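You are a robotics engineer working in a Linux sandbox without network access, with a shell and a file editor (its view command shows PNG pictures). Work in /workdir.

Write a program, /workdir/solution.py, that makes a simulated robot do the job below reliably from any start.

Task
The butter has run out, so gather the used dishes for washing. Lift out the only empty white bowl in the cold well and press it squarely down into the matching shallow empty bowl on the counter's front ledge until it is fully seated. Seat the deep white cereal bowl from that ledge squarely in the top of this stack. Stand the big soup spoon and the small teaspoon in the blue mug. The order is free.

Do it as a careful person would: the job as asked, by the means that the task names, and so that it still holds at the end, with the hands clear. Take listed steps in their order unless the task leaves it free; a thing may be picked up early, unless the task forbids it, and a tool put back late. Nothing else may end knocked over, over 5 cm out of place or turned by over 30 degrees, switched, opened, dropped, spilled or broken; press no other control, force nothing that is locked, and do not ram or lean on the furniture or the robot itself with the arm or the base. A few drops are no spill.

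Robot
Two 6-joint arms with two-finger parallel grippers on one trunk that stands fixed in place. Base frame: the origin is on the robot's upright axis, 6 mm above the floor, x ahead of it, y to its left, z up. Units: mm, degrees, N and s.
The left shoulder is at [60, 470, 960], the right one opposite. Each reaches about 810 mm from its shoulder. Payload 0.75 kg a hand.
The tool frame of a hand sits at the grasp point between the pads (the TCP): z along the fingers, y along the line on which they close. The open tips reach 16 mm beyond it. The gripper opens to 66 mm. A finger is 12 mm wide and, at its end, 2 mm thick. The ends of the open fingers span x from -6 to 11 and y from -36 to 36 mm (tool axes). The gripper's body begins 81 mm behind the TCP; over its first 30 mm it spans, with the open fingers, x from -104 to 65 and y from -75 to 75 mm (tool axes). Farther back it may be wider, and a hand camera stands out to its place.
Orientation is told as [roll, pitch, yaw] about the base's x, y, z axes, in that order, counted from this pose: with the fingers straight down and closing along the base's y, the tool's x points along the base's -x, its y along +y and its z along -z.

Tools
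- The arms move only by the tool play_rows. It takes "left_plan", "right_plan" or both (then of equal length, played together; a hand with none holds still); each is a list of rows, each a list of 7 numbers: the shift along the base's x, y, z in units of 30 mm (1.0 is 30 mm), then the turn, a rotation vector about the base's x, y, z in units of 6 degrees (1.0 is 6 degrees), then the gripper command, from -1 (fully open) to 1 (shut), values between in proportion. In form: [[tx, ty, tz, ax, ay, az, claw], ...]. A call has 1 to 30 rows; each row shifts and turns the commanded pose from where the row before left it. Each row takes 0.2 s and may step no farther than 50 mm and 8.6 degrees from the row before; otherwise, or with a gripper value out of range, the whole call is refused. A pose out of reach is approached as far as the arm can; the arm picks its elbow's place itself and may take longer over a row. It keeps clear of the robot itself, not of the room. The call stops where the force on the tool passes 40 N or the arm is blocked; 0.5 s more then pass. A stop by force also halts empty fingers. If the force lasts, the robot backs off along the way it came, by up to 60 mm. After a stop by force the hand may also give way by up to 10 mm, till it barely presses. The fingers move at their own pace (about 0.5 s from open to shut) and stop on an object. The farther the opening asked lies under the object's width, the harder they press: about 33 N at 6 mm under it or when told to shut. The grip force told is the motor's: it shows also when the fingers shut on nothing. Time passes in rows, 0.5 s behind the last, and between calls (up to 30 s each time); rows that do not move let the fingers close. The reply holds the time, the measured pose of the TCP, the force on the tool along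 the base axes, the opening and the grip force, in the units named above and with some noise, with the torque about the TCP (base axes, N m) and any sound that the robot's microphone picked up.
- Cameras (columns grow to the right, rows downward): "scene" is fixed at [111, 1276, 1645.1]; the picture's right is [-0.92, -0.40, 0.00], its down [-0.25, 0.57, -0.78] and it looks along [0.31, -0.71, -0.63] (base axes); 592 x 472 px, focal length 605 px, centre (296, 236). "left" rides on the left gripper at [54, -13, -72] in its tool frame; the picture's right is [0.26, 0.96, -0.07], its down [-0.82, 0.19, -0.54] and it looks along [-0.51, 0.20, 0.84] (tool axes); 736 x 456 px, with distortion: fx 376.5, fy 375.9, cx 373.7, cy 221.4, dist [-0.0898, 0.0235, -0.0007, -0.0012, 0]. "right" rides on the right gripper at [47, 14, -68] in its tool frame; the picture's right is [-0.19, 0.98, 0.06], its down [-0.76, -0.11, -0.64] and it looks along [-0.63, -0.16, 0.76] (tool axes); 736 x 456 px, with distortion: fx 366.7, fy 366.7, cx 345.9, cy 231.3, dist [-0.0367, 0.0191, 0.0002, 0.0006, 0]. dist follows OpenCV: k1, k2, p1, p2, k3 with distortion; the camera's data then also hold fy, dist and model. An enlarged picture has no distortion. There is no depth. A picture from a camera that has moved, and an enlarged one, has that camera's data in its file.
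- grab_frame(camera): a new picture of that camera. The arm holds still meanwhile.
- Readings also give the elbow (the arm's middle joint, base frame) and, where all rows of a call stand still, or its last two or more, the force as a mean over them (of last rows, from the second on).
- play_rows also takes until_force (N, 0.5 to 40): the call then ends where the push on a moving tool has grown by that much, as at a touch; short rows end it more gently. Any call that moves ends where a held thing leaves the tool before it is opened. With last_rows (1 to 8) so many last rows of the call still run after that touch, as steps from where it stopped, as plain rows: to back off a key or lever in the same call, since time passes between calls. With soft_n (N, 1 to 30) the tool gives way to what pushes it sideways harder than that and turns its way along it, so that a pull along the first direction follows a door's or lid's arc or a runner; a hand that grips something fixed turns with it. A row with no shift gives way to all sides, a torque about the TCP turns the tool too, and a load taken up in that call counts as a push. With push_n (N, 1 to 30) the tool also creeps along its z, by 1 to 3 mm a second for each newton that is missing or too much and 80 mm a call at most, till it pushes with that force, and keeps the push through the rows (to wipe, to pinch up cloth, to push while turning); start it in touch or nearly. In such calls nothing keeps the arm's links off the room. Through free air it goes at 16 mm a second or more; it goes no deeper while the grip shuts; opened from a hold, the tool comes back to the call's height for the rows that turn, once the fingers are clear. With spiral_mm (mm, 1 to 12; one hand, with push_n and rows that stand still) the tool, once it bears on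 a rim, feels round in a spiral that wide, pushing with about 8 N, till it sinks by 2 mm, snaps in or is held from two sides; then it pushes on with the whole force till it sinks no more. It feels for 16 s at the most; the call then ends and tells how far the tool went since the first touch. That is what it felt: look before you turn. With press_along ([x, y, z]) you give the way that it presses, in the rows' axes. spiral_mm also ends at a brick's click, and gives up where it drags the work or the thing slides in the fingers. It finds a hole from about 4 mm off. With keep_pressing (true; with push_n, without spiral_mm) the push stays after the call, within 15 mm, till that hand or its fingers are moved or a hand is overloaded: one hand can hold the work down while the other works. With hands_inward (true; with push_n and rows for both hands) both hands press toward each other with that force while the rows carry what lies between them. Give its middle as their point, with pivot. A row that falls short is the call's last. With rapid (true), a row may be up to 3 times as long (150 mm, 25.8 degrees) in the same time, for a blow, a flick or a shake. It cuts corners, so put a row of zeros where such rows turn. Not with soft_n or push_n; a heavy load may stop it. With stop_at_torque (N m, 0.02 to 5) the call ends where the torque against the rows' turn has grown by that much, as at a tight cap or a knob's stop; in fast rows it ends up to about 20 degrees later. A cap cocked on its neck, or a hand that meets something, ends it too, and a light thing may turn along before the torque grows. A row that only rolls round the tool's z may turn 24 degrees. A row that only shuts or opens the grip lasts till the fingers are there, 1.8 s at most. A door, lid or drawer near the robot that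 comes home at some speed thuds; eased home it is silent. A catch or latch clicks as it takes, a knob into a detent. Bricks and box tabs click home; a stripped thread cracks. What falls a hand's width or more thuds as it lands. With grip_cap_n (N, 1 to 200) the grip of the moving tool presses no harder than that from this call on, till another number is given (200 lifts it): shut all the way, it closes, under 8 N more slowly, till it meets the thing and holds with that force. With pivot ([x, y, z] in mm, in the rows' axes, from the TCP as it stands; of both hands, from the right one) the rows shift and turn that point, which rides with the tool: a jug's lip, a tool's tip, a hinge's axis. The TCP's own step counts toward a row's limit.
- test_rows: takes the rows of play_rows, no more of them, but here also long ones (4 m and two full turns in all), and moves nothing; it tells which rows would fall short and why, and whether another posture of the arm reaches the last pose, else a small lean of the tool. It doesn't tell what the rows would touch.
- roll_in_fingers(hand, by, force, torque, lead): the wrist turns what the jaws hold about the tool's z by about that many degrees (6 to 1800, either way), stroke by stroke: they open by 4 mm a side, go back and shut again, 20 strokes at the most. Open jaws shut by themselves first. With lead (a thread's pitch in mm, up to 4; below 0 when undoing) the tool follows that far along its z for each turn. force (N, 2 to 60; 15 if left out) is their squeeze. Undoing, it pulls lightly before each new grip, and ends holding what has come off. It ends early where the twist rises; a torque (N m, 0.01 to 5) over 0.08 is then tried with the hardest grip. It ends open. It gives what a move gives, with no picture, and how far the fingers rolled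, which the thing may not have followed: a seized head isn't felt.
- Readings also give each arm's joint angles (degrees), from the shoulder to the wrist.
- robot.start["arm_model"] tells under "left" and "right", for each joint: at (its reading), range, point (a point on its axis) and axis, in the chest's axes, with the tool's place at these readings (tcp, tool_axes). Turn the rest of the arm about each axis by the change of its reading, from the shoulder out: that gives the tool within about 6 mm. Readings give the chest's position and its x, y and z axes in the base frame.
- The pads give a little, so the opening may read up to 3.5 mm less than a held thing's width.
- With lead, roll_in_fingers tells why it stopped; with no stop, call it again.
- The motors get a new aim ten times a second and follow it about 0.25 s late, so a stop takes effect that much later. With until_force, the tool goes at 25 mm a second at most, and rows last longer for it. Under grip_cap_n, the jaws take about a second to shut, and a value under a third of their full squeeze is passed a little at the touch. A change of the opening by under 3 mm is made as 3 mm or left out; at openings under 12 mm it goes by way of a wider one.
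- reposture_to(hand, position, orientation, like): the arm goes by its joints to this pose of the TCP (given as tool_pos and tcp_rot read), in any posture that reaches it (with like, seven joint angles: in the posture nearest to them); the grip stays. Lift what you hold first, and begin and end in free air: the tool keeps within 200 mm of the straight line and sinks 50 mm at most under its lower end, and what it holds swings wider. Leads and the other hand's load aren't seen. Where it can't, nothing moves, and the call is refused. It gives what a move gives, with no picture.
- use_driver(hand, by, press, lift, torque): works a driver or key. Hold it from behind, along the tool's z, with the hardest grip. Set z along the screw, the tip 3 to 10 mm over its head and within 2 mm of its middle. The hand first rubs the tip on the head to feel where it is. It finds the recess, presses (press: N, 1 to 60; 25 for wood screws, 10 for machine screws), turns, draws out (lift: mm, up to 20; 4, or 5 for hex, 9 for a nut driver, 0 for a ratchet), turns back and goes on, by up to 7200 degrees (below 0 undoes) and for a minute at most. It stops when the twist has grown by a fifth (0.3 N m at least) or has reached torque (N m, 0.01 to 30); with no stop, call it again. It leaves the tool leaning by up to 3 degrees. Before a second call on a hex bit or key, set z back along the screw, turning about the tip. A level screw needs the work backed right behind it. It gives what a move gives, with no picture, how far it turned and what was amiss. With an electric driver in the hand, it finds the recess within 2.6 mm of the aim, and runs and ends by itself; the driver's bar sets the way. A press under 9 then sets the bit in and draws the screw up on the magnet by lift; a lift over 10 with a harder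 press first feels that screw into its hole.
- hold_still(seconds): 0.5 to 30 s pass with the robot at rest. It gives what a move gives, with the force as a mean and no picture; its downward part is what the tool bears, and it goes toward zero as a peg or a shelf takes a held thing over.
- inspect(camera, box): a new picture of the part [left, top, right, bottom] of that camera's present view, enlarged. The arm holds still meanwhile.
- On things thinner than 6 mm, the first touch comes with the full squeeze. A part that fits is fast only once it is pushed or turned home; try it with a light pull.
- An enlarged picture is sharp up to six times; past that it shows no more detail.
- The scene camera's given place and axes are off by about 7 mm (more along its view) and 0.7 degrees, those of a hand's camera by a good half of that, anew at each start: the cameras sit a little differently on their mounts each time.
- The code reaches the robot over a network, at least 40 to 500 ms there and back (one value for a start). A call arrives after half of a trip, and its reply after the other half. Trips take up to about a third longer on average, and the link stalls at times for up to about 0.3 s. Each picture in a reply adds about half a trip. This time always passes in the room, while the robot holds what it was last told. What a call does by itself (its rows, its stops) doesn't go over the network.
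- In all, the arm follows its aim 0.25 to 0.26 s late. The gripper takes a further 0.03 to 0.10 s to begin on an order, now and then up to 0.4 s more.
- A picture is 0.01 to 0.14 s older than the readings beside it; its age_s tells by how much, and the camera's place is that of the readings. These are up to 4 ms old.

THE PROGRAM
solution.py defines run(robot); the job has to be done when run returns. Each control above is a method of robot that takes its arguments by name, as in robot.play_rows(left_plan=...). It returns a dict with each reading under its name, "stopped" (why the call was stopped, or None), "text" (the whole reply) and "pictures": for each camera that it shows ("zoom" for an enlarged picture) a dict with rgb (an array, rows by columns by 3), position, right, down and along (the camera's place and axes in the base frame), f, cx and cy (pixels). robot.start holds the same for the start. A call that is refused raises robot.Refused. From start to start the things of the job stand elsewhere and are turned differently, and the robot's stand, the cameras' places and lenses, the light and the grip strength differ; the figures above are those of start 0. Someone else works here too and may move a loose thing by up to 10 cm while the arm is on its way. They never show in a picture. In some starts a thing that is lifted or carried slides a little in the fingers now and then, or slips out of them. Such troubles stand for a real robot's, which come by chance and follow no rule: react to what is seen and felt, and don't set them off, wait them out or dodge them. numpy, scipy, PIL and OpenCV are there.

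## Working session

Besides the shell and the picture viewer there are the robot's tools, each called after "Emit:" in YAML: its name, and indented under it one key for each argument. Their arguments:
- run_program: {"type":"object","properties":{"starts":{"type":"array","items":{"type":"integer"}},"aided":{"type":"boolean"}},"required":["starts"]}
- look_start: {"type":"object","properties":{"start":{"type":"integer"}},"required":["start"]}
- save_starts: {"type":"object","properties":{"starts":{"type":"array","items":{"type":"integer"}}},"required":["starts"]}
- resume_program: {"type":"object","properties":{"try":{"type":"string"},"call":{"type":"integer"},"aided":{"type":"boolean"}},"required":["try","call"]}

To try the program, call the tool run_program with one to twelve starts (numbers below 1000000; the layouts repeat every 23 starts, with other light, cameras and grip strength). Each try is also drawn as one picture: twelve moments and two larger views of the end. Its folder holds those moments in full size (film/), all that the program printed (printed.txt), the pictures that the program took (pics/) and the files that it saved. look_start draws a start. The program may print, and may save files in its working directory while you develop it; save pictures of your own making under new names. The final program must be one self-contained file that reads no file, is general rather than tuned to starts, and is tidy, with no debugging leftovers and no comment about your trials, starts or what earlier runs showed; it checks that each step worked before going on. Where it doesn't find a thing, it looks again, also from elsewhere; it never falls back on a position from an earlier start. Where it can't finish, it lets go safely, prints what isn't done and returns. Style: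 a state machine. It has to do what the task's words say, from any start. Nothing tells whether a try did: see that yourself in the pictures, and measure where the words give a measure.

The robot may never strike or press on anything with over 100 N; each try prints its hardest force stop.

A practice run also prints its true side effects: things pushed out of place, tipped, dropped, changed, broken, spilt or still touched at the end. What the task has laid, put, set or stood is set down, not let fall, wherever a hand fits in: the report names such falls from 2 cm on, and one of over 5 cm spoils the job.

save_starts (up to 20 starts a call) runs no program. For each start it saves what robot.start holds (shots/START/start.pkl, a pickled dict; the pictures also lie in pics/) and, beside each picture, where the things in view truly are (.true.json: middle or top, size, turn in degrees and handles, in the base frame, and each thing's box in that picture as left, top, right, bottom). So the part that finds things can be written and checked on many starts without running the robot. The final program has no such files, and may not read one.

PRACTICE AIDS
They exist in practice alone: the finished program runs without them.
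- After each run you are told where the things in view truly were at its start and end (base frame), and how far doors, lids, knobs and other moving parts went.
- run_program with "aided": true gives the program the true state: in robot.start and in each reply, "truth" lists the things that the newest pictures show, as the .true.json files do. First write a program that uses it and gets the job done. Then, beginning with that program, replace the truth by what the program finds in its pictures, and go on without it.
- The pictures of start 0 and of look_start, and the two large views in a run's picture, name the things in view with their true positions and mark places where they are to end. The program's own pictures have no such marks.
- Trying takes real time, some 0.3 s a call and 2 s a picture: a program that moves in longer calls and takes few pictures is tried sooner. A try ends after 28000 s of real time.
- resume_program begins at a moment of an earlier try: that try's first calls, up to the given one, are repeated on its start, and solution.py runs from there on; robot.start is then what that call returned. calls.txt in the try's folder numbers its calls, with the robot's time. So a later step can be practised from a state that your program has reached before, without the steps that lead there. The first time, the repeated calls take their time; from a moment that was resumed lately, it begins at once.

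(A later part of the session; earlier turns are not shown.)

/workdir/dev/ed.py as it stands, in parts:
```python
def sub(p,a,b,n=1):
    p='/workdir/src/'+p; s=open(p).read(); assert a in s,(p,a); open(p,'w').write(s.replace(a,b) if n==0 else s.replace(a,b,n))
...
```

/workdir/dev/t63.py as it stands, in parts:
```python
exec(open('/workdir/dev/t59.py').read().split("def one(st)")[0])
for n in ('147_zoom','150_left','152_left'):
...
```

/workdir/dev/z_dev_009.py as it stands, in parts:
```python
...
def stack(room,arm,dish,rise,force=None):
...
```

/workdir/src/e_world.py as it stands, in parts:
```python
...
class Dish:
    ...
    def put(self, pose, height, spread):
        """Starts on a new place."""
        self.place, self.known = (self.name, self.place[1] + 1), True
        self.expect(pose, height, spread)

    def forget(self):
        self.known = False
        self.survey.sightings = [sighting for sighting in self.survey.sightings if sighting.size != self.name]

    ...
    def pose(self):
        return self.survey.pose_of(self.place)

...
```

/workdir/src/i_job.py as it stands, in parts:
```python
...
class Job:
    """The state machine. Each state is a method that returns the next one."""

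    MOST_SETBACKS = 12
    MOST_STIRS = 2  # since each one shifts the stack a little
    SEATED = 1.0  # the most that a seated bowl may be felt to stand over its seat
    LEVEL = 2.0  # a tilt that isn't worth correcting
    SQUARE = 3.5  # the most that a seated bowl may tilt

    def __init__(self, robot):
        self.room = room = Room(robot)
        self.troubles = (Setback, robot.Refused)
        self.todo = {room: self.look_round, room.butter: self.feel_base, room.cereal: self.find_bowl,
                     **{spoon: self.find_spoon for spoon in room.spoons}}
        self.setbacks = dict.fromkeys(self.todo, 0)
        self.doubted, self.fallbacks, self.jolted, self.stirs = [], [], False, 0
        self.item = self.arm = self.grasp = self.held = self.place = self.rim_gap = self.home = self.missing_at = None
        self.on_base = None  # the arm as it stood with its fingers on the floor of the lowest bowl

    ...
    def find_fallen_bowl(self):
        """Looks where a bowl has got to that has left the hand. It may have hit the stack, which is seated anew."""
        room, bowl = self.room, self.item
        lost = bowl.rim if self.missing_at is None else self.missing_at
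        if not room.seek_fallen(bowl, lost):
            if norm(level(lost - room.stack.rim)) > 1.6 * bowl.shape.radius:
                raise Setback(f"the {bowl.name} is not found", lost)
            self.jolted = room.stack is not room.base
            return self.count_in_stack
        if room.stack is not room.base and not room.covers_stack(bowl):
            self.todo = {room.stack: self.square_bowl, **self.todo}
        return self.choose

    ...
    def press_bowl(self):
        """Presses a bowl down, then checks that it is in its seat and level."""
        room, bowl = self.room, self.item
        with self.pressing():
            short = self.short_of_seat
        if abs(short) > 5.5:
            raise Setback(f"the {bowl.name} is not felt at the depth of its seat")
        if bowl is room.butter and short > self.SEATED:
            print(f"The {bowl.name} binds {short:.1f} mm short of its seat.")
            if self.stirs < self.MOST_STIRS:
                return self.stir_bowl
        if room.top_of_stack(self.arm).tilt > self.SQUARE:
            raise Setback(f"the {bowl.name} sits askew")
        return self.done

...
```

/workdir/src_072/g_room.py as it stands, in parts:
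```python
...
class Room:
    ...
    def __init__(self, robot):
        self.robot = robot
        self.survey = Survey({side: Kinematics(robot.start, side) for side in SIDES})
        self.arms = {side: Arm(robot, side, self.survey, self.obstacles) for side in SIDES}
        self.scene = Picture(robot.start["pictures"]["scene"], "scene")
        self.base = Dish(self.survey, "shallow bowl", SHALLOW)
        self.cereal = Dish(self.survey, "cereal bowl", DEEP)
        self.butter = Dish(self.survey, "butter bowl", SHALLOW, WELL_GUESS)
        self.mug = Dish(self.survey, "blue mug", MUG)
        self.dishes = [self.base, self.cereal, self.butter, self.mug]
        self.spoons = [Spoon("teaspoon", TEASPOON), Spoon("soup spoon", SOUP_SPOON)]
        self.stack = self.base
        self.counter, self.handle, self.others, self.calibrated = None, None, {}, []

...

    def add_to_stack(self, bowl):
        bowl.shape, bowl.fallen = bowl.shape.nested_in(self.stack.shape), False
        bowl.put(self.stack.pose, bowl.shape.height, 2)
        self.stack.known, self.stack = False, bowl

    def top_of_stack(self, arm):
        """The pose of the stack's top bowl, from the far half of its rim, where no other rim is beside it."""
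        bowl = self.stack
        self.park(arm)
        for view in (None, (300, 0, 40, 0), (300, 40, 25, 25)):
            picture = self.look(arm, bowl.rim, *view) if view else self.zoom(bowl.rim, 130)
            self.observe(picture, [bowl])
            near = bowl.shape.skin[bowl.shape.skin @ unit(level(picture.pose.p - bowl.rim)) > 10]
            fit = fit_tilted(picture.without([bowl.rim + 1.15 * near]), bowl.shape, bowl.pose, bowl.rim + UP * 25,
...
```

```bash
cd /workdir; cat src/f_arm.py; cat src/e_world.py
```

```text
# ------------------------------------------------------------------ one arm

FULL_GAP = 66.0
TIP = 16.0
NO_LOAD = np.zeros((0, 3))


class Setback(Exception):
    """A step did not work out. If a thing has gone missing, `place` is where it was last."""

    def __init__(self, why, place=None):
        super().__init__(why)
        self.place = place


def balls(xs, ys, zs, radius):
    return [[*point, radius] for point in itertools.product(xs, ys, zs)]


def placed(some_balls, pose):
    return np.column_stack([pose.apply(some_balls[:, :3]), some_balls[:, 3]])


# Balls (x, y, z, radius) that fill the gripper without its fingers: rail, plate, motor and bracket.
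GRIPPER = np.array(balls([-6, 6], np.linspace(-65, 65, 9), [-87], 13) + balls([-25, 25], [-15, 15], [-95], 9)
                   + balls([-28, -3], [0], [-114], 21) + balls([-58], [0], [-122], 16)
                   + balls([-97], [-10, 10], [-112], 17) + balls([-78], [-10, 10], [-120], 16))
# The same for the link behind it, which does not roll with the tool.
WRIST = np.array(balls([0], [-14, 14], [-150, -175, -200], 20) + balls([-24], [0], [-150], 21))


class Arm:
    """Moves one arm between true poses. `obstacles(side)` gives what is in its way, by name."""

    def __init__(self, robot, side, survey, obstacles):
        self.robot, self.side, self.survey, self.obstacles = robot, side, survey, obstacles
        self.kinematics = survey.kinematics[side]
        self.opening = FULL_GAP
        self.lead = np.zeros(6)  # which way each motor is pulling against its friction, from -1 to 1
        self.load = NO_LOAD  # points all over what the fingers hold, in the tool frame
        self.read(robot.start)
        lens = Picture(robot.start["pictures"][side], side, self.told, self.told_joints, FULL_GAP)
        self.mount = self.told.inverse().times(lens.told)
        self.gripper = np.vstack([GRIPPER, [*self.mount.apply([0, 0, -9]), 13]])

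    def read(self, reply):
        turned = Rotation.from_euler("xyz", reply[f"{self.side}_tcp_rot"], degrees=True).as_matrix()
        self.told = Pose(np.array(reply[f"{self.side}_tool_pos"], float), turned @ FINGERS_DOWN)
        self.told_joints = self.kinematics.joints(reply[f"{self.side}_joint angles"])
        self.force = np.array(reply[f"{self.side}_force"], float)
        self.gap = reply[f"{self.side}_finger_gap"]

    @property
    def pose(self):
        return self.survey.correction(self.side, self.told_joints).times(self.told)

    @property
    def lowest(self):
        """The height of the lowest point of the fingertips and their load."""
        return self.pose.apply([UP * TIP, *self.load])[:, 2].min()

    def joints_at(self, pose):
        """The joint readings at which the tool truly has this pose."""
        errors = self.survey.value
        return self.kinematics.inverse(pose.shifted(-errors[self.side, "shoulder"])) - errors[self.side, "joints"]

    def pose_at(self, joints):
        return self.survey.correction(self.side, joints).times(self.kinematics.forward(joints))

    def slack(self, *poses):
        return min(self.kinematics.slack(self.joints_at(pose)) for pose in poses)

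    def bearing_to(self, point):
        return bearing(point - self.kinematics.shoulder)

    def distance_to(self, point):
        return norm(level(point - self.kinematics.shoulder))

    def body(self, pose):
        """Balls that fill the gripper, the wrist and the forearm."""
        _, elbow, wrist = self.kinematics.chain(self.kinematics.inverse(pose))
        hinge = unit(np.cross(wrist - elbow, pose.R[:, 2]))
        frame = Pose(pose.p, np.column_stack([np.cross(hinge, pose.R[:, 2]), hinge, pose.R[:, 2]]))
        forearm = np.column_stack([np.linspace(elbow, wrist, 13)[:-1], np.full(12, 27)])
        return np.vstack([placed(self.gripper, pose), placed(WRIST, frame), forearm])

    def cover(self, picture, margin):
        """Marks what the arm hides in a picture as not seen."""
        picture.hide_balls(self.body(self.pose) + [0, 0, 0, margin])
        for finger in self.pose.apply(finger_sections(self.gap, 4)):
            picture.hide(np.vstack(finger))

    def clearance(self, poses, obstacles, gap=None, touching=()):
        """Least distance to the obstacles, for each pose. Fingers and load may meet those in `touching`."""
        fingers = finger_sections(self.gap if gap is None else gap, 7).reshape(-1, 3)
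        held = np.pad(np.vstack([fingers, self.load]), ((0, 0), (0, 1)))
        parts = np.array([np.vstack([placed(held, pose), self.body(pose)]) for pose in poses])
        least = np.full(len(poses), np.inf)
        for name, thing in obstacles.items():
            gaps = thing.distance(parts[..., :3]) - parts[..., 3]
            least = np.minimum(least, gaps[:, len(held) if name in touching else 0:].min(1))
        return least

    def aim(self, joints):
        """The pose to command so that the soft joints come to rest at these readings."""
        reach = self.distance_to(self.kinematics.chain(joints)[2]) / 600
        sag = np.array([0, 2.0 * reach - 0.3, 0.3, 0, 0, 0])
        friction = np.array([0.12, 0.4 + 0.6 * reach, 0.3, 0.2, 0.2, 0.2])
        return self.kinematics.forward(joints + self.lead * friction - sag)

    def send(self, steps, **options):
        """Plays rows of shifts and turns. Returns why it stopped, or None."""
        rows = [[*map(float, np.divide(step, [30, 30, 30, 6, 6, 6])), 1 - 2 * self.opening / FULL_GAP]
                for step in steps]
        for first in range(0, len(rows), 30):
            reply = self.robot.play_rows(**{f"{self.side}_plan": rows[first:first + 30]}, **options)
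            self.read(reply)
            if reply["stopped"]:
                self.lead = np.array([0, 1, 1, 0, 0, 0])
            if len(self.load) and self.gap < 0.8:
                lost, self.load = self.pose.apply(self.load), NO_LOAD
                raise Setback(f"the {self.side} hand has lost its hold", lost[lost[:, 2].argmin()])
            if reply["stopped"]:
                return reply["stopped"]
        return None

    def play(self, poses, rest=0, **options):
        """Goes through these poses, then stands for `rest` rows. Returns why it stopped, or None."""
        steps, joints = [], self.kinematics.inverse(self.told)
        before = self.aim(joints)
        for wanted in map(self.joints_at, poses):
            self.lead = np.clip(self.lead + (wanted - joints) / 0.3, -1, 1)
            pose = self.aim(wanted)
            shift, spin = pose.p - before.p, turn_vector(pose.R @ before.R.T)
            count = int(max(norm(shift) / 45, norm(spin) / 8, abs(wanted[2] - joints[2]) / 7)) + 1
            steps += [np.append(shift, spin) / count] * count
            joints, before = wanted, pose
        return self.send(steps + [np.zeros(6)] * rest, **options)

    def grip(self, opening):
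        self.opening = opening
        self.play([], rest=3)

    def line(self, goal, step):
        """Goes straight to a pose, by `step` a row. Returns why it stopped, or None."""
        start = self.pose
        count = int(max(norm(goal.p - start.p), 4 * norm(turn_vector(goal.R @ start.R.T))) / step) + 1
        return self.play([start.towards(goal, (k + 1) / count) for k in range(count)])

    def lower(self, goal, heights):
        """Comes down over a pose in stages. If something holds the tool up, it eases off and returns False."""
        for height in heights:
            pushed = 0
            for _ in range(2):
                stopped = self.line(self.raised(goal, height), 20)
                short = self.pose.p[2] - goal.p[2] - height
                if short < 0.1 * height + 5:
                    break
                pushed = 0 if stopped else pushed + short
            else:
                self.send([[0, 0, pushed / 4, 0, 0, 0]] * 4)
                return False
        return True

    def ease_down(self, height):
        """Sinks to a height in steps too short to overshoot it, unless something bears the tool before."""
        for _ in range(int(self.pose.p[2] - height + 25) // 2):
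            if self.pose.p[2] > height + 1:
                self.send([[0, 0, -2, 0, 0, 0]])

    def press(self, force, seconds):
        """Creeps straight down until the tool bears on something with that force."""
        return self.play([], rest=round(seconds / 0.2), push_n=force, press_along=[0, 0, -1])

    def stir(self, force, sense):
        """Bears down with that force while going round, in one sense or the other, in flat loops that die away."""
        rows = np.arange(31)
        loops = heading(sense * rows * 360 / 7) * np.interp(rows, [0, 2, 20, 29], [0, 13, 13, 0])[:, None]
        self.send(np.pad(np.diff(loops, axis=0), ((0, 0), (0, 3))), push_n=force, press_along=[0, 0, -1])

    def hop(self):
        """Bends a stretched elbow by an upward and a downward stroke, which leave the tool a little higher.

        If it bends while the shoulder rises, their frictions add up to a force reading that stops the arm.
        """
        joints = self.told_joints
        if joints[2] < self.kinematics.crank + 45:
            up = [(-0.6, -1)] + [(-1.7, -0.4)] * 5 + [(-1, -0.1), (-0.5, 0.2)]
            down = [(0.5, 1)] + [(0.35, 3.5)] * 4
            self.play([self.pose_at(joints + [0, shoulder, elbow, 0, -elbow, 0])
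                       for shoulder, elbow in np.cumsum(up + down, 0)])

    def lift(self, heights):
        """Rises in stages. Returns how far it got."""
        start = self.pose
        for height in heights:
            for _ in range(4):
                if self.pose.p[2] > start.p[2] + height - 8 or not self.line(self.raised(start, height), 12):
                    break
                self.hop()
        return self.pose.p[2] - start.p[2]

    def let_go(self, wider, back, up=0):
        """Opens the fingers a little and draws them back along themselves."""
        self.load = NO_LOAD
        self.grip(min(self.gap + wider, FULL_GAP))
        self.line(self.pose.shifted(UP * up - self.pose.R[:, 2] * back), 6)

    def set_down(self, goal):
        """Lowers the load from right over a pose until something bears it, and lets go."""
        self.lower(goal, [*np.arange(25, self.pose.p[2] - goal.p[2] - 10, 30)[::-1], 12, 6])
        self.press(3, 1.6)
        self.let_go(16, 40)

    def route(self, goal, margin):
        """Poses on the lowest way to goal that keeps `margin` from things, or None. A load goes in an arch."""
        start, obstacles = self.pose, self.obstacles(self.side)
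        first, last = self.joints_at(start), self.joints_at(goal)
        count = int(max(np.abs(last - first).max() / 6, norm(goal.p - start.p) / 22)) + 2
        shares = np.linspace(0, 1, count)
        swing = [self.pose_at(first + share * (last - first)) for share in shares]
        arch = UP * abs(goal.p[2] - start.p[2]) if len(self.load) else ZERO
        direct = [Pose(start.p + share * (goal.p - start.p + (1 - share) * arch), pose.R)
                  for share, pose in zip(shares, swing)]
        at_ends = np.minimum(self.clearance([start, goal], obstacles) - 5, margin)
        for lift, way in itertools.product((0, 20, 45, 75, 110, 160, 220), (direct, swing)):
            ramp = np.arange(0, lift, 20)
            poses = ([self.raised(start, by) for by in ramp] + [self.raised(pose, lift) for pose in way]
                     + [self.raised(goal, by) for by in ramp[::-1]])
            joints = np.array([self.joints_at(pose) for pose in poses])
            gained = 3 * (len(ramp) + np.arange(count))
            across = np.clip(np.minimum(at_ends[0] + gained, at_ends[1] + gained[::-1]), 5, margin)
            wanted = np.concatenate([np.full(len(ramp), at_ends[0]), across, np.full(len(ramp), at_ends[1])])
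            if (self.slack(*poses) > min(self.slack(start, goal), 3) - 2
                    and np.abs(np.diff(joints, axis=0)).max() < 25
                    and (self.clearance(poses, obstacles) >= wanted).all()):
                return poses[1:]
        return None

    def within_reach(self, pose, slack=3.0):
        """A pose with the fingers tipped outward as far as it takes to leave the joints that much slack."""
        across = heading(self.bearing_to(pose.p) - 90)
        for tip in range(0, 50, 2):
            tipped = Pose(pose.p, turn(across * tip) @ pose.R)
            if self.slack(tipped) >= slack - 1e-6:
                break
        return tipped

    def raised(self, pose, by):
        return self.within_reach(pose.shifted(UP * by), min(self.slack(pose), 3))

    def aside(self, sight):
        """A pose near the present one in which the arm and its load are out of a line of sight."""
        pose, obstacles = self.pose, self.obstacles(self.side)
        inward = -heading(self.bearing_to(pose.p))
        poses = [swung(self.raised(pose.shifted(inward * back), up), self.kinematics.shoulder, UP * swing)
                 for back, up, swing in itertools.product((0, 60, 120), (20, 70), range(-24, 25, 6))]
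        poses = [p for p in poses if self.slack(p) > 3 and self.clearance([p], obstacles)[0] > 20]
        return max(poses + [pose], key=lambda p: min(self.clearance([p], {"": sight})[0], 110) - norm(p.p - pose.p) / 9)

    def view_of(self, target, distance, yaw=0.0, outward=10.0, leftward=0.0, margin=45.0):
        """The safe pose nearest to the one asked for that has target in the clear part of the picture."""
        obstacles, facing = self.obstacles(self.side), turn([0, 0, self.bearing_to(target)])
        above_fingers = FINGERS_DOWN @ self.mount.R @ [0, -0.25, 1]
        aim = turn(swing_between(above_fingers, -UP)) @ FINGERS_DOWN
        changes = np.array(list(itertools.product((0, -35, 35, 70, 120), (0, -25, 25, -50, 50, -90, 90),
                                                  range(-30, 51, 10), (0, -15, 15))))
        for change in changes[np.argsort(norm(changes / [40, 25, 10, 15]))]:
            far, spin, out, left = change + [distance, yaw, outward, leftward]
            sight = facing @ turn([left, -out, 0])
            R = sight @ turn([0, 0, spin]) @ aim
            pose = Pose(target + sight[:, 2] * far - R @ self.mount.p, R)
            if self.slack(pose) > 7 and self.clearance([pose], obstacles)[0] > margin:
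                return pose
        raise Setback(f"the {self.side} camera can't be brought over there")

    def travel(self, goal, margin=30.0):
        """Goes round things to a pose. The joints' friction alone can stop it, so it goes on while it gains."""
        stops = []
        while len(stops) < 12 and sum(norm(stop - self.pose.p) < 6 for stop in stops) < 3:
            poses = self.route(goal, margin) or self.route(goal, margin / 2)
            if not poses:
                raise Setback(f"no clear way for the {self.side} arm")
            if not self.play(poses, rest=1) and norm(self.pose.p - goal.p) < 35:
                return
            stops.append(self.pose.p)
            self.hop()
        raise Setback(f"the {self.side} arm is stopped on its way")


# ------------------------------------------------------------------ what is known of the room

COUNTER_GUESS = 900.0  # about how high a counter is; the pictures settle it
WELL_GUESS = -135.0  # the same for the well's floor, from the counter's top

Sighting = namedtuple("Sighting", "camera told joints pose place size fit whiten")


class Survey:
    """Places of the vessels and the errors of arms and cameras, fitted together to all sightings."""

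    def __init__(self, kinematics):
        self.kinematics = kinematics
        self.value, self.prior, self.sightings = {}, {}, []
        self.add("counter", [COUNTER_GUESS], 25)
        self.add("scene", np.zeros(6), [7, 7, 12, 0.7, 0.7, 0.7])
        for side in SIDES:
            self.add(side, np.zeros(6), [2.5, 2.5, 3.5, 0.35, 0.35, 0.35])
            self.add((side, "joints"), np.zeros(6), 2.5)
            self.add((side, "shoulder"), np.zeros(3), 3)

    def add(self, key, guess, spread):
        self.value[key] = np.array(guess, float)
        self.prior[key] = (self.value[key].copy(), np.broadcast_to(spread, len(guess)).astype(float))

    @property
    def counter(self):
        return self.value["counter"][0]

    def pose_of(self, place):
        """A place is a rim's middle over the counter, and its swing about the two level axes."""
        return Pose(self.value[place][:3] + UP * self.counter, turn([*self.value[place][3:], 0]))

    def correction(self, side, joints):
        """What takes a pose as read at these joint angles to where it truly is."""
        arm = self.kinematics[side]
        true = arm.forward(joints + self.value[side, "joints"]).shifted(self.value[side, "shoulder"])
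        return true.times(arm.forward(joints).inverse())

    def camera_pose(self, shot):
        error = self.value[shot.camera]
        pose = shot.told.times(Pose(error[:3], turn(error[3:])))
        return pose if shot.camera == "scene" else self.correction(shot.camera, shot.joints).times(pose)

    def note(self, picture, fit, place, size):
        """Adds a sighting of the vessel whose place and size are kept under these keys."""
        depth_doubt = (fit.pose.p - picture.pose.p) * picture.pixel_size(fit.pose.p) / 170 / fit.support ** 2
        wobble = np.column_stack([fit.gain * [0.7, 0.7, 0.7, 1, 1], fit.gain[:, :3] @ depth_doubt])
        whiten = np.linalg.inv(np.linalg.cholesky(np.eye(5) + wobble @ wobble.T))
        self.sightings.append(Sighting(picture.camera, picture.told, picture.joints, picture.pose,
                                       place, size, fit, whiten))
        return self.sightings[-1]

    def difference(self, sighting):
        """Shift and tilt from a vessel as sighted to where it is held to be."""
        camera, then, fit = self.camera_pose(sighting), sighting.pose, sighting.fit
        vessel = camera.inverse().times(self.pose_of(sighting.place))
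        shift = then.apply(vessel.p / (1 + self.value[sighting.size] / 100)) - fit.pose.p
        lean = np.degrees(then.R @ vessel.R[:, 2] - fit.pose.R[:, 2])
        return np.array([*shift, -lean[1], lean[0]])

    def misfit(self, sighting):
        return sighting.whiten @ (sighting.fit.gain @ self.difference(sighting) - sighting.fit.rest)

    def solve(self):
        """Refits all values, giving less and less weight to sightings that disagree."""
        ends = np.cumsum([len(v) for v in self.value.values()])
        slots = {key: np.arange(end - len(v), end) for (key, v), end in zip(self.value.items(), ends)}
        guess, spread = (np.concatenate(part) for part in zip(*self.prior.values()))
        for tolerance in np.geomspace(12, 4, 3):
            normal = np.diag(spread ** -2)
            pull = normal @ (np.concatenate(list(self.value.values())) - guess)
            for sighting in self.sightings:
                keys = [key for key in ("counter", sighting.place, sighting.size, sighting.camera,
                                        (sighting.camera, "joints"), (sighting.camera, "shoulder"))
                        if key in self.value]
                misfit, slopes = self.misfit(sighting), []
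                for key in keys:
                    for k in range(len(self.value[key])):
                        self.value[key][k] += 1e-3
                        slopes.append((self.misfit(sighting) - misfit) * 1e3)
                        self.value[key][k] -= 1e-3
                slopes, at = np.array(slopes), np.concatenate([slots[key] for key in keys])
                weight = 1 / (1 + misfit @ misfit / tolerance ** 2)
                normal[np.ix_(at, at)] += weight * slopes @ slopes.T
                pull[at] += weight * slopes @ misfit
            change = np.linalg.solve(normal, pull)
            for key, at in slots.items():
                self.value[key] -= change[at]


class Dish:
    """A bowl or the mug. Each time it comes to stand somewhere, its place is estimated anew."""

    def __init__(self, survey, name, shape, foot=0.0):
        self.survey, self.name, self.shape = survey, name, shape
        self.place, self.known, self.fallen = (name, 0), False, False
        survey.add(name, [0], 1.0)
        self.expect(upright(ZERO), foot + shape.height, 1.0)

    def expect(self, pose, height, spread):
        """Takes the rim to be about there, `height` over the counter give or take `spread`, and level.

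        For a fallen dish, neither its height nor its tilt is taken for granted.
        """
        swing = swing_between(UP, pose.R[:, 2]) * self.fallen
        spreads = (20, 8, 8) if self.fallen else (spread, 0.01, 0.01)
        self.survey.add(self.place, [*pose.p[:2], height, *swing[:2]], [100, 100, *spreads])

    def put(self, pose, height, spread):
        """Starts on a new place."""
        self.place, self.known = (self.name, self.place[1] + 1), True
        self.expect(pose, height, spread)

    def forget(self):
        self.known = False
        self.survey.sightings = [sighting for sighting in self.survey.sightings if sighting.size != self.name]

    @property
    def height(self):
        return self.survey.value[self.place][2]

    @property
    def pose(self):
        return self.survey.pose_of(self.place)

    @property
    def rim(self):
        return self.pose.p

    @property
    def hull(self):
        return self.pose.apply(self.shape.skin)

    def note(self, picture, fit):
        return self.survey.note(picture, fit, self.place, self.name)


class Spoon:
    """A spoon; its pose is None while it isn't known where it is."""

    def __init__(self, shape):
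        self.shape, self.pose, self.in_mug, self.lifted = shape, None, False, False
        self.backdrop = None  # a picture of the mug without it
        self.missed_at = []
        self.hunches = []  # ratings and poses of what looked a little like it in the last search

    @property
    def name(self):
        return self.shape.name

    @property
    def hull(self):
        return self.pose.apply(self.shape.outline + 4 * self.shape.normals)

    @property
    def rod(self):
        return Rod(*self.pose.apply([self.shape.handle_point(0), self.shape.tip]), 2 if self.in_mug else 12)


class Drum(namedtuple("Drum", "top radius")):
    """An upright cylinder from `top` downward."""

    def distance(self, points):
        out, above = norm(level(points - self.top)) - self.radius, points[..., 2] - self.top[2]
        return np.where((out > 0) & (above > 0), np.hypot(out, above), np.maximum(out, above))


class Rod(namedtuple("Rod", "start end radius")):
    def distance(self, points):
        span = self.end - self.start
        share = np.clip((points - self.start) @ span / (span @ span), 0, 1)
        return norm(points - self.start - share[..., None] * span) - self.radius


class Counter(namedtuple("Counter", "edge inward")):
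    """The top with its well: a point on the well's near edge, and the way across that edge."""

    LEDGE_DEPTH = 290
    WELL_SIDE = 300

    @property
    def along(self):
        return np.cross(UP, self.inward)

    @property
    def tiles(self):
        """Squares that cover the ledge along the well."""
        tile = np.array([[2, 0], [2, 40], [-150, 0], [-150, 40]])
        return [self.edge + (tile + [0, y]) @ [self.inward, self.along] for y in range(-240, 240, 40)]

    def beyond_edge(self, points):
        return (points - self.edge) @ self.inward

    def over_well(self, points):
        return np.minimum(self.beyond_edge(points), self.WELL_SIDE - np.abs((points - self.edge) @ self.along))

    def margin(self, points):
        """How far these points all keep from both edges of the ledge."""
        return self.LEDGE_DEPTH / 2 - np.abs(self.beyond_edge(points) + self.LEDGE_DEPTH / 2).max()

    def to_middle(self, point):
        """The shift that brings a point over the middle third of the ledge."""
        depth = -self.beyond_edge(point)
        return self.inward * (depth - np.clip(depth, self.LEDGE_DEPTH / 3, self.LEDGE_DEPTH * 2 / 3))

    def bears(self, points):
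        """Whether the top lies under these points, give or take a little."""
        return (self.over_well(points) < 15) & (self.beyond_edge(points) > -self.LEDGE_DEPTH - 25)

    def distance(self, points):
        inside, above = self.over_well(points), points[..., 2] - self.edge[2]
        return np.where(inside > 0, np.hypot(inside, np.maximum(above, 0)), np.maximum(above, inside))
```

```bash
cd /workdir; cat > /tmp/e.py <<'EOF'
import sys; sys.path.insert(0,'/workdir/dev')
from ed import *
sub('g_room.py','''        self.stack = self.base
        self.counter,''','''        self.stack, self.before_stacking = self.base, None
        self.counter,''')
sub('g_room.py','''    def add_to_stack(self, bowl):
        bowl.shape,''','''    def add_to_stack(self, bowl):
        self.before_stacking = self.stack, bowl.shape, bowl.pose
        bowl.shape,''')
sub('g_room.py','''        self.stack.known, self.stack = False, bowl

''','''        self.stack.known, self.stack = False, bowl

    def strike_from_stack(self, bowl):
        """Takes back that a bowl is on top of the stack."""
        self.stack, bowl.shape, pose = self.before_stacking
        self.stack.known = True
        bowl.put(pose, pose.p[2] - self.survey.counter, 20)
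        bowl.forget()

''')
sub('i_job.py','''        self.on_base = None  #''','''        self.presumed = None  # a lost bowl that is taken to be in the stack, since it is seen nowhere else
        self.on_base = None  #''')
sub('i_job.py','''            self.jolted = room.stack is not room.base
''','''            self.presumed, self.jolted = bowl, room.stack is not room.base
''')
sub('i_job.py','''        if abs(short) > 5.5:
''','''        if short < -self.ASTRAY and bowl is self.presumed:
            room.strike_from_stack(bowl)
            self.presumed, self.todo[bowl] = None, self.find_bowl
        if abs(short) > self.ASTRAY:
''')
sub('i_job.py','''    LEVEL = 2.0 ''','''    ASTRAY = 5.5  # a floor that is felt farther than this from the seat is not that of a nested bowl
    LEVEL = 2.0 ''')
EOF
python /tmp/e.py; ./build.sh; cat src/z_dev.py; diff dev/z_dev_drop.py.txt src/z_dev.py
```

```text
2470 solution.py


import pickle, time, traceback
np.set_printoptions(precision=1, suppress=True, linewidth=220)
def log(*a):
    with open('log.txt','a') as f: print(*a,file=f)
TN={'shallow bowl':'spare bowl','blue mug':'mug'}
class Dev: T={}; fresh={}; calls=0; job=None; n=0; t=0
def note_truth(r):
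    Dev.fresh={}
    for t in r.get('truth') or []:
        if 'centre' in t and 'size' in t:
            if t['name']=='mug' and t['size'][2]!=95: continue
            if t['name']=='mug' and 'cereal bowl' in Dev.T and norm(np.subtract(t['centre'],Dev.T.get('spare bowl',Dev.T['cereal bowl'])['centre']))>(480 if 'spare bowl' in Dev.T else 680): continue
            old=Dev.T.get(t['name']); Dev.T[t['name']]=Dev.fresh[t['name']]=t
            if old and t['name'] in ('mug','spare bowl','butter bowl','cereal bowl','teaspoon','soup spoon') and (norm(np.subtract(t['centre'],old['centre']))>1.9 or abs(t['tilt']-old['tilt'])>1):
                log('  TRUE',t['name'],t['centre'],'moved',np.subtract(t['centre'],old['centre']),'yaw',t['yaw'],'tilt',t['tilt'],'z',t['foot_top_z'])
def rim_of(n):
    t=Dev.T[n]; f=np.array([*t['centre'][:2],t['foot_top_z'][1]])
    if n=='mug': f-=18.4*heading(t['yaw'])
    return f
class Spy:
    def __init__(s,robot): s.r=robot; s.start=robot.start; s.Refused=robot.Refused; note_truth(robot.start); note_truth(robot.start)
    def __getattr__(s,k):
        def f(**kw):
            r=getattr(s.r,k)(**kw); Dev.calls+=1; Dev.t=r.get('time',Dev.t)
            if r.get('pictures'): note_truth(r)
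            if r.get('stopped') and 'passed its limit' not in r['stopped']: log('  STOPPED',r['stopped'][:250])
            for l in r.get('text','').split('\n'):
                if 'sound' in l or 'heard' in l: log('  SOUND',l[:200])
            return r
        return f
_play=Arm.play
def play(self,poses,rest=0,**o):
    r='SLIP'
    try:
        r=_play(self,poses,rest,**o); return r
    finally: log('     play',Dev.calls,self.side[0],len(poses),o or '','at',self.pose.p,'err',(self.pose.p-poses[-1].p) if len(poses) else '',turn_vector(self.pose.R@poses[-1].R.T) if len(poses) else '','F',self.force,'bend',round(self.told_joints[2]-self.kinematics.crank),'gap',self.gap,(r or '').replace('(the readings are from after the stop); the commanded pose is now the measured one','').replace('the force on the tool passed its limit','FORCE'))
Arm.play=play
def wrap(cls,name,after):
    f=getattr(cls,name)
    def g(self,*a,**k):
        r=f(self,*a,**k); after(self,r,*a); return r
    setattr(cls,name,g)
def keep(pic,tag,**extra):
    d=dict(pic.__dict__); d.update(pose=tuple(pic.pose),told=tuple(pic.told),tool=pic.tool and tuple(pic.tool),rgb=pic.rgb.astype(np.uint8),tone=None,soft=None,free=pic.free.astype(np.uint8))
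    j=Dev.job; room=j.room
    pickle.dump(dict(pic=d,T=dict(Dev.T),tool=j.arm and tuple(j.arm.pose),held=j.held and tuple(j.held),item=getattr(j.item,'name',''),rims={x.name:x.rim for x in room.known},counter=room.counter and tuple(room.counter),handle=room.handle,spoons={s.name:(tuple(s.pose),s.in_mug) for s in room.spoons if s.pose},**extra),open(f'k{Dev.calls:03d}_{tag}.pkl','wb'))
def held_err(tag):
    j=Dev.job; n=getattr(j.item,'name','')
    if n in Dev.fresh and j.arm and len(j.arm.load):
        P=j.arm.pose.times(j.held); t=Dev.fresh[n]; c=P.apply([0,0,t['size'][2]/2*(1 if 'spoon' in n else -1)])
        log('  HELD',tag,n,'err',c-t['centre'],'in tool',(c-t['centre'])@j.arm.pose.R,'tilt',round(angle_between(P.R[:,2],UP),1),t['tilt'])
def shot(self,pic,*a): keep(pic,Dev.state+'_'+pic.camera[0]); held_err('pic')
wrap(Room,'shoot',shot)
wrap(Room,'sight',lambda s,f,dish,pic,*a: f and log('    sight',pic.camera,dish.name,f'{f.support:.2f} {f.seen:.2f}',f.pose.p-dish.rim,turn_vector(f.pose.R)[:2]))
def still(s,r,dish,pic):
    f=fit_vessel(s.unhidden(dish,pic),dish.shape,dish.pose,7,(3,3,2),.5); log('  still',pic.camera,r,f and f'{f.support:.2f} {f.seen:.2f} {f.pose.p-dish.rim}')
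wrap(Room,'stands_still',still)
wrap(Room,'spot_food',lambda s,r,pic: log('  food',[(d.top-s.butter.rim)@np.array([s.counter.inward,s.counter.along]).T for d in s.others.values()],'wall',round(s.counter.beyond_edge(s.butter.rim))))
def spoon_err(sp):
    if sp.name not in Dev.T or not sp.pose: return ''
    t=Dev.T[sp.name]; return f"{sp.name} err {-sp.pose.local(t['centre'])+[0,0,t['size'][2]/2]} yaw {(bearing(sp.pose.R[:,0])-t['yaw']+180)%360-180:.1f}"
wrap(Room,'spot_spoon',lambda s,r,*a: log('  spoons',r,*[spoon_err(x) or x.name for x in s.spoons if x.pose and not x.in_mug]))
wrap(Room,'sight_handle',lambda s,r,sp,pic: log('  handle',r,spoon_err(sp)))
_si=spoons_in
def spoons_in(*a):
    r=_si(*a); log('    quality',a[1].length,[round(float(f.quality),2) for f in sorted(r,key=lambda f:-f.quality)[:3]]); return r
_rh=risen_handle
def risen_handle(pic,bg,sh,poses):
    r=_rh(pic,bg,sh,poses); im=np.repeat((pic.changes_since(bg)*255).astype(np.uint8)[...,None],3,2)
    if r:
        for u in pic.project(r.apply([sh.handle_point(k) for k in range(0,int(sh.length-85),6)])): cv2.circle(im,np.rint(u).astype(int).tolist(),1,(0,0,255),-1)
    cv2.imwrite(f'risen{Dev.calls}.png',np.hstack([pic.rgb[...,::-1].astype(np.uint8),im])); return r
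_sl=hanging_spoon
_tr=top_rated
def top_rated(p):
    p=list(p); Dev.top=max([x[0] for x in p if x[1] is not None],default=0); return _tr(p)
def hanging_spoon(pics,tools,sh,held):
    r=_sl(pics,tools,sh,held); t=Dev.fresh.get(Dev.job.item.name); P=r and tools[1].times(r)
    log('  slid',f'{Dev.top:.2f} side {abs(tools[1].R[:,1]@unit(level(tools[1].p-pics[1].pose.p))):.2f}',r and f'along {held.local(UP*10)[0]-r.local(UP*10)[0]:.0f} pitch {turn_vector(held.R.T@r.R)[1]:.0f}',r and t and f"ERR {P.local(t['centre'])[0]:.0f} {P.tilt-t['tilt']:.0f}")
    im=np.repeat((pics[1].changes_since(pics[0])*255).astype(np.uint8)[...,None],3,2)
    for tool in tools:
        for u in pics[1].project(tool.times(r or held).apply(sh.outline)): cv2.circle(im,np.rint(u).astype(int).tolist(),0,(0,0,255),-1)
    cv2.imwrite(f'hang{Dev.calls}.png',np.hstack([pics[1].rgb[...,::-1].astype(np.uint8),im]))
    return r
wrap(Room,'sight_in_mug',lambda s,r,sp: log('  in mug',r,spoon_err(sp)))
wrap(Room,'held_bowl',lambda s,r,arm,sh,held: log('  held_bowl',r[0] and (r[0].p-held.p,round(angle_between(r[0].R[:,2],held.R[:,2]),1)),'stack seen',r[1]))
wrap(Room,'top_of_stack',lambda s,r,arm: log('  top tilt',np.degrees(r.R[:2,2]),'true',Dev.T.get(s.stack.name,{}).get('tilt')))
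wrap(Arm,'press',lambda s,r,f,t: f>10 and log('  pressed',f,'at',round(s.pose.apply([2.5,0,16])[2]-Dev.job.item.rim[2]+Dev.job.item.shape.depth,1)))
wrap(Arm,'ease_down',lambda s,r,z: log('  eased',round(s.pose.p[2]-z,1),s.force))
wrap(Room,'seek_fallen',lambda s,r,b,a: log('  FALLEN',r,b.rim,round(b.pose.tilt,1),Dev.T.get(b.name)))
wrap(Room,'find_again',lambda s,r,b,a: log('  AGAIN',b.name))
_send=Arm.send
def seat_log(arm,tag):
    arm.robot.grab_frame(camera='scene')
    if not all(n in Dev.fresh for n in ('butter bowl','spare bowl')): arm.robot.grab_frame(camera=arm.side)
    b,s,c=(Dev.T.get(n+' bowl') for n in ('butter','spare','cereal'))
    stale='' if all(n in Dev.fresh for n in ('butter bowl','spare bowl')) else ' STALE'
    top=f" C{np.subtract(c['centre'],b['centre']).astype(int)}t{c['tilt']}" if Dev.job.item.name=='cereal bowl' else ''
    log('  SEAT',tag,f"z{arm.lowest-(Dev.job.on_base.lowest if Dev.job.on_base else Dev.job.room.survey.counter+6):.1f} F{arm.force[2]:.0f} q6 {arm.told_joints[5]:.0f} th{(b['yaw']-s['yaw']+10)%20-10:.0f}/{b['centre'][2]-s['centre'][2]:.0f}t{b['tilt']}{top} base{np.array(s['centre'][:2],int)}y{s['yaw']:.0f}{stale}")
def send(self,steps,**o):
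    stir=len(steps)==30 and 'push_n' in o
    r=_send(self,steps,**o)
    if stir: seat_log(self,'stir'+(' STOP' if r else ''))
    elif o.get('push_n',0)>10: seat_log(self,f'PRESS {Dev.job.item.name[:1]} lean{angle_between(self.pose.R[:,2],-UP):.0f}')
    return r
Arm.send=send
_bg=bowl_grasp
def bowl_grasp(arm,dish):
    r=_bg(arm,dish); log('  bowl_grasp',round(r.score),round(r.clearance))
    st={k:v for k,v in arm.robot.start.items() if k!='truth'}
    pickle.dump(dict(start=st,side=arm.side,value={k:v for k,v in arm.survey.value.items() if isinstance(k,tuple) and k[0] in('left','right')},obst={k:(type(v).__name__,tuple(v)) for k,v in arm.obstacles(arm.side).items()},pose=tuple(dish.pose),name=dish.name),open(f'g{Dev.calls:03d}.pkl','wb'))
    return r
def report(room):
    log('  ERR',*[f'{d.name[:4]}{d.place[1]} {d.rim-rim_of(TN.get(d.name,d.name))}'+(f' FALLEN centre {d.pose.apply([0,0,-d.shape.height/2])} tilt {d.pose.tilt:.0f}' if d.fallen else '') for d in room.known if TN.get(d.name,d.name) in Dev.T],'counter',round(room.survey.counter,1))
def state_logger(name):
    f=getattr(Job,name)
    def g(self):
        Dev.state=name; log('STATE',name,getattr(self.item,'name',''),'call',Dev.calls,'t',Dev.t,'cpu',round(time.process_time()))
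        try: r=f(self)
        except Exception as e:
            log('SETBACK',repr(e)); raise
        if name in ('look_round','find_bowl','find_spoon','carry_bowl','carry_spoon'): report(self.room); held_err('end')
        if name.startswith('find') and self.grasp:
            g_=self.grasp; log('  GRASP',self.arm.side,f'{g_.score:.0f} clear {g_.clearance:.0f}',g_.pose.p,'fingers',g_.held.R[2],'q',self.arm.joints_at(g_.pose),'turns',turn_vector(g_.pose.times(g_.held).R)[:2],'relay',self.place.p if name=='find_spoon' and self.place else None)
        return r
    setattr(Job,name,g)
for n in list(vars(Job)):
    if n.endswith(('_bowl','_spoon','_round','_base')) or n in ('recover','finish','put_back','put_down'): state_logger(n)
def run(robot):
    Dev.job=Job(Spy(robot))
    if SKIP_BOWLS: del Dev.job.todo[Dev.job.room.butter],Dev.job.todo[Dev.job.room.cereal]
    if ONLY_BUTTER:
        for k in (Dev.job.room.cereal,*Dev.job.room.spoons): del Dev.job.todo[k]
    if ONLY_BOWLS:
        for k in Dev.job.room.spoons: del Dev.job.todo[k]
    Dev.job.run()
ONLY_BOWLS=False
ONLY_BUTTER=False
SKIP_BOWLS=False
FAULTS={}
def faulty(name):
    f=getattr(Job,name)
    def g(self):
        key=(name,self.item.name)
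        if FAULTS.get(key,0)>0:
            FAULTS[key]-=1; log('SETBACK injected',key); raise Setback('injected')
        return f(self)
    setattr(Job,name,g)
for n in ('nest_bowl','stand_spoon'): faulty(n)

139c139
< ONLY_BOWLS=True
---
> ONLY_BOWLS=False
153,168d152
< import os
< _rng=np.random.default_rng(int.from_bytes(os.urandom(4),'little'))
< DROPS={'teaspoon':(14,32),'soup spoon':(14,32),'cereal bowl':(10,34)}
< DROPS={k:int(_rng.integers(*v)) for k,v in DROPS.items()}
< _send2=Arm.send
< def send2(self,steps,**o):
<     n=getattr(Dev.job.item,'name','')
<     if len(self.load) and n in DROPS and not o and np.abs(steps).max()>0:
<         if DROPS[n]<=len(steps):
<             k=DROPS.pop(n); r=_send2(self,steps[:k])
<             log('  INJECTED DROP',n,'in',Dev.state,'at',self.pose.apply(self.load.mean(0)),'low',round(self.lowest-Dev.job.room.survey.counter))
<             self.opening=self.gap+22; _send2(self,[np.zeros(6)]*2); self.opening=0
<             return _send2(self,[np.zeros(6)]*4+list(steps[k:]))
<         DROPS[n]-=len(steps)
<     return _send2(self,steps,**o)
< Arm.send=send2
```

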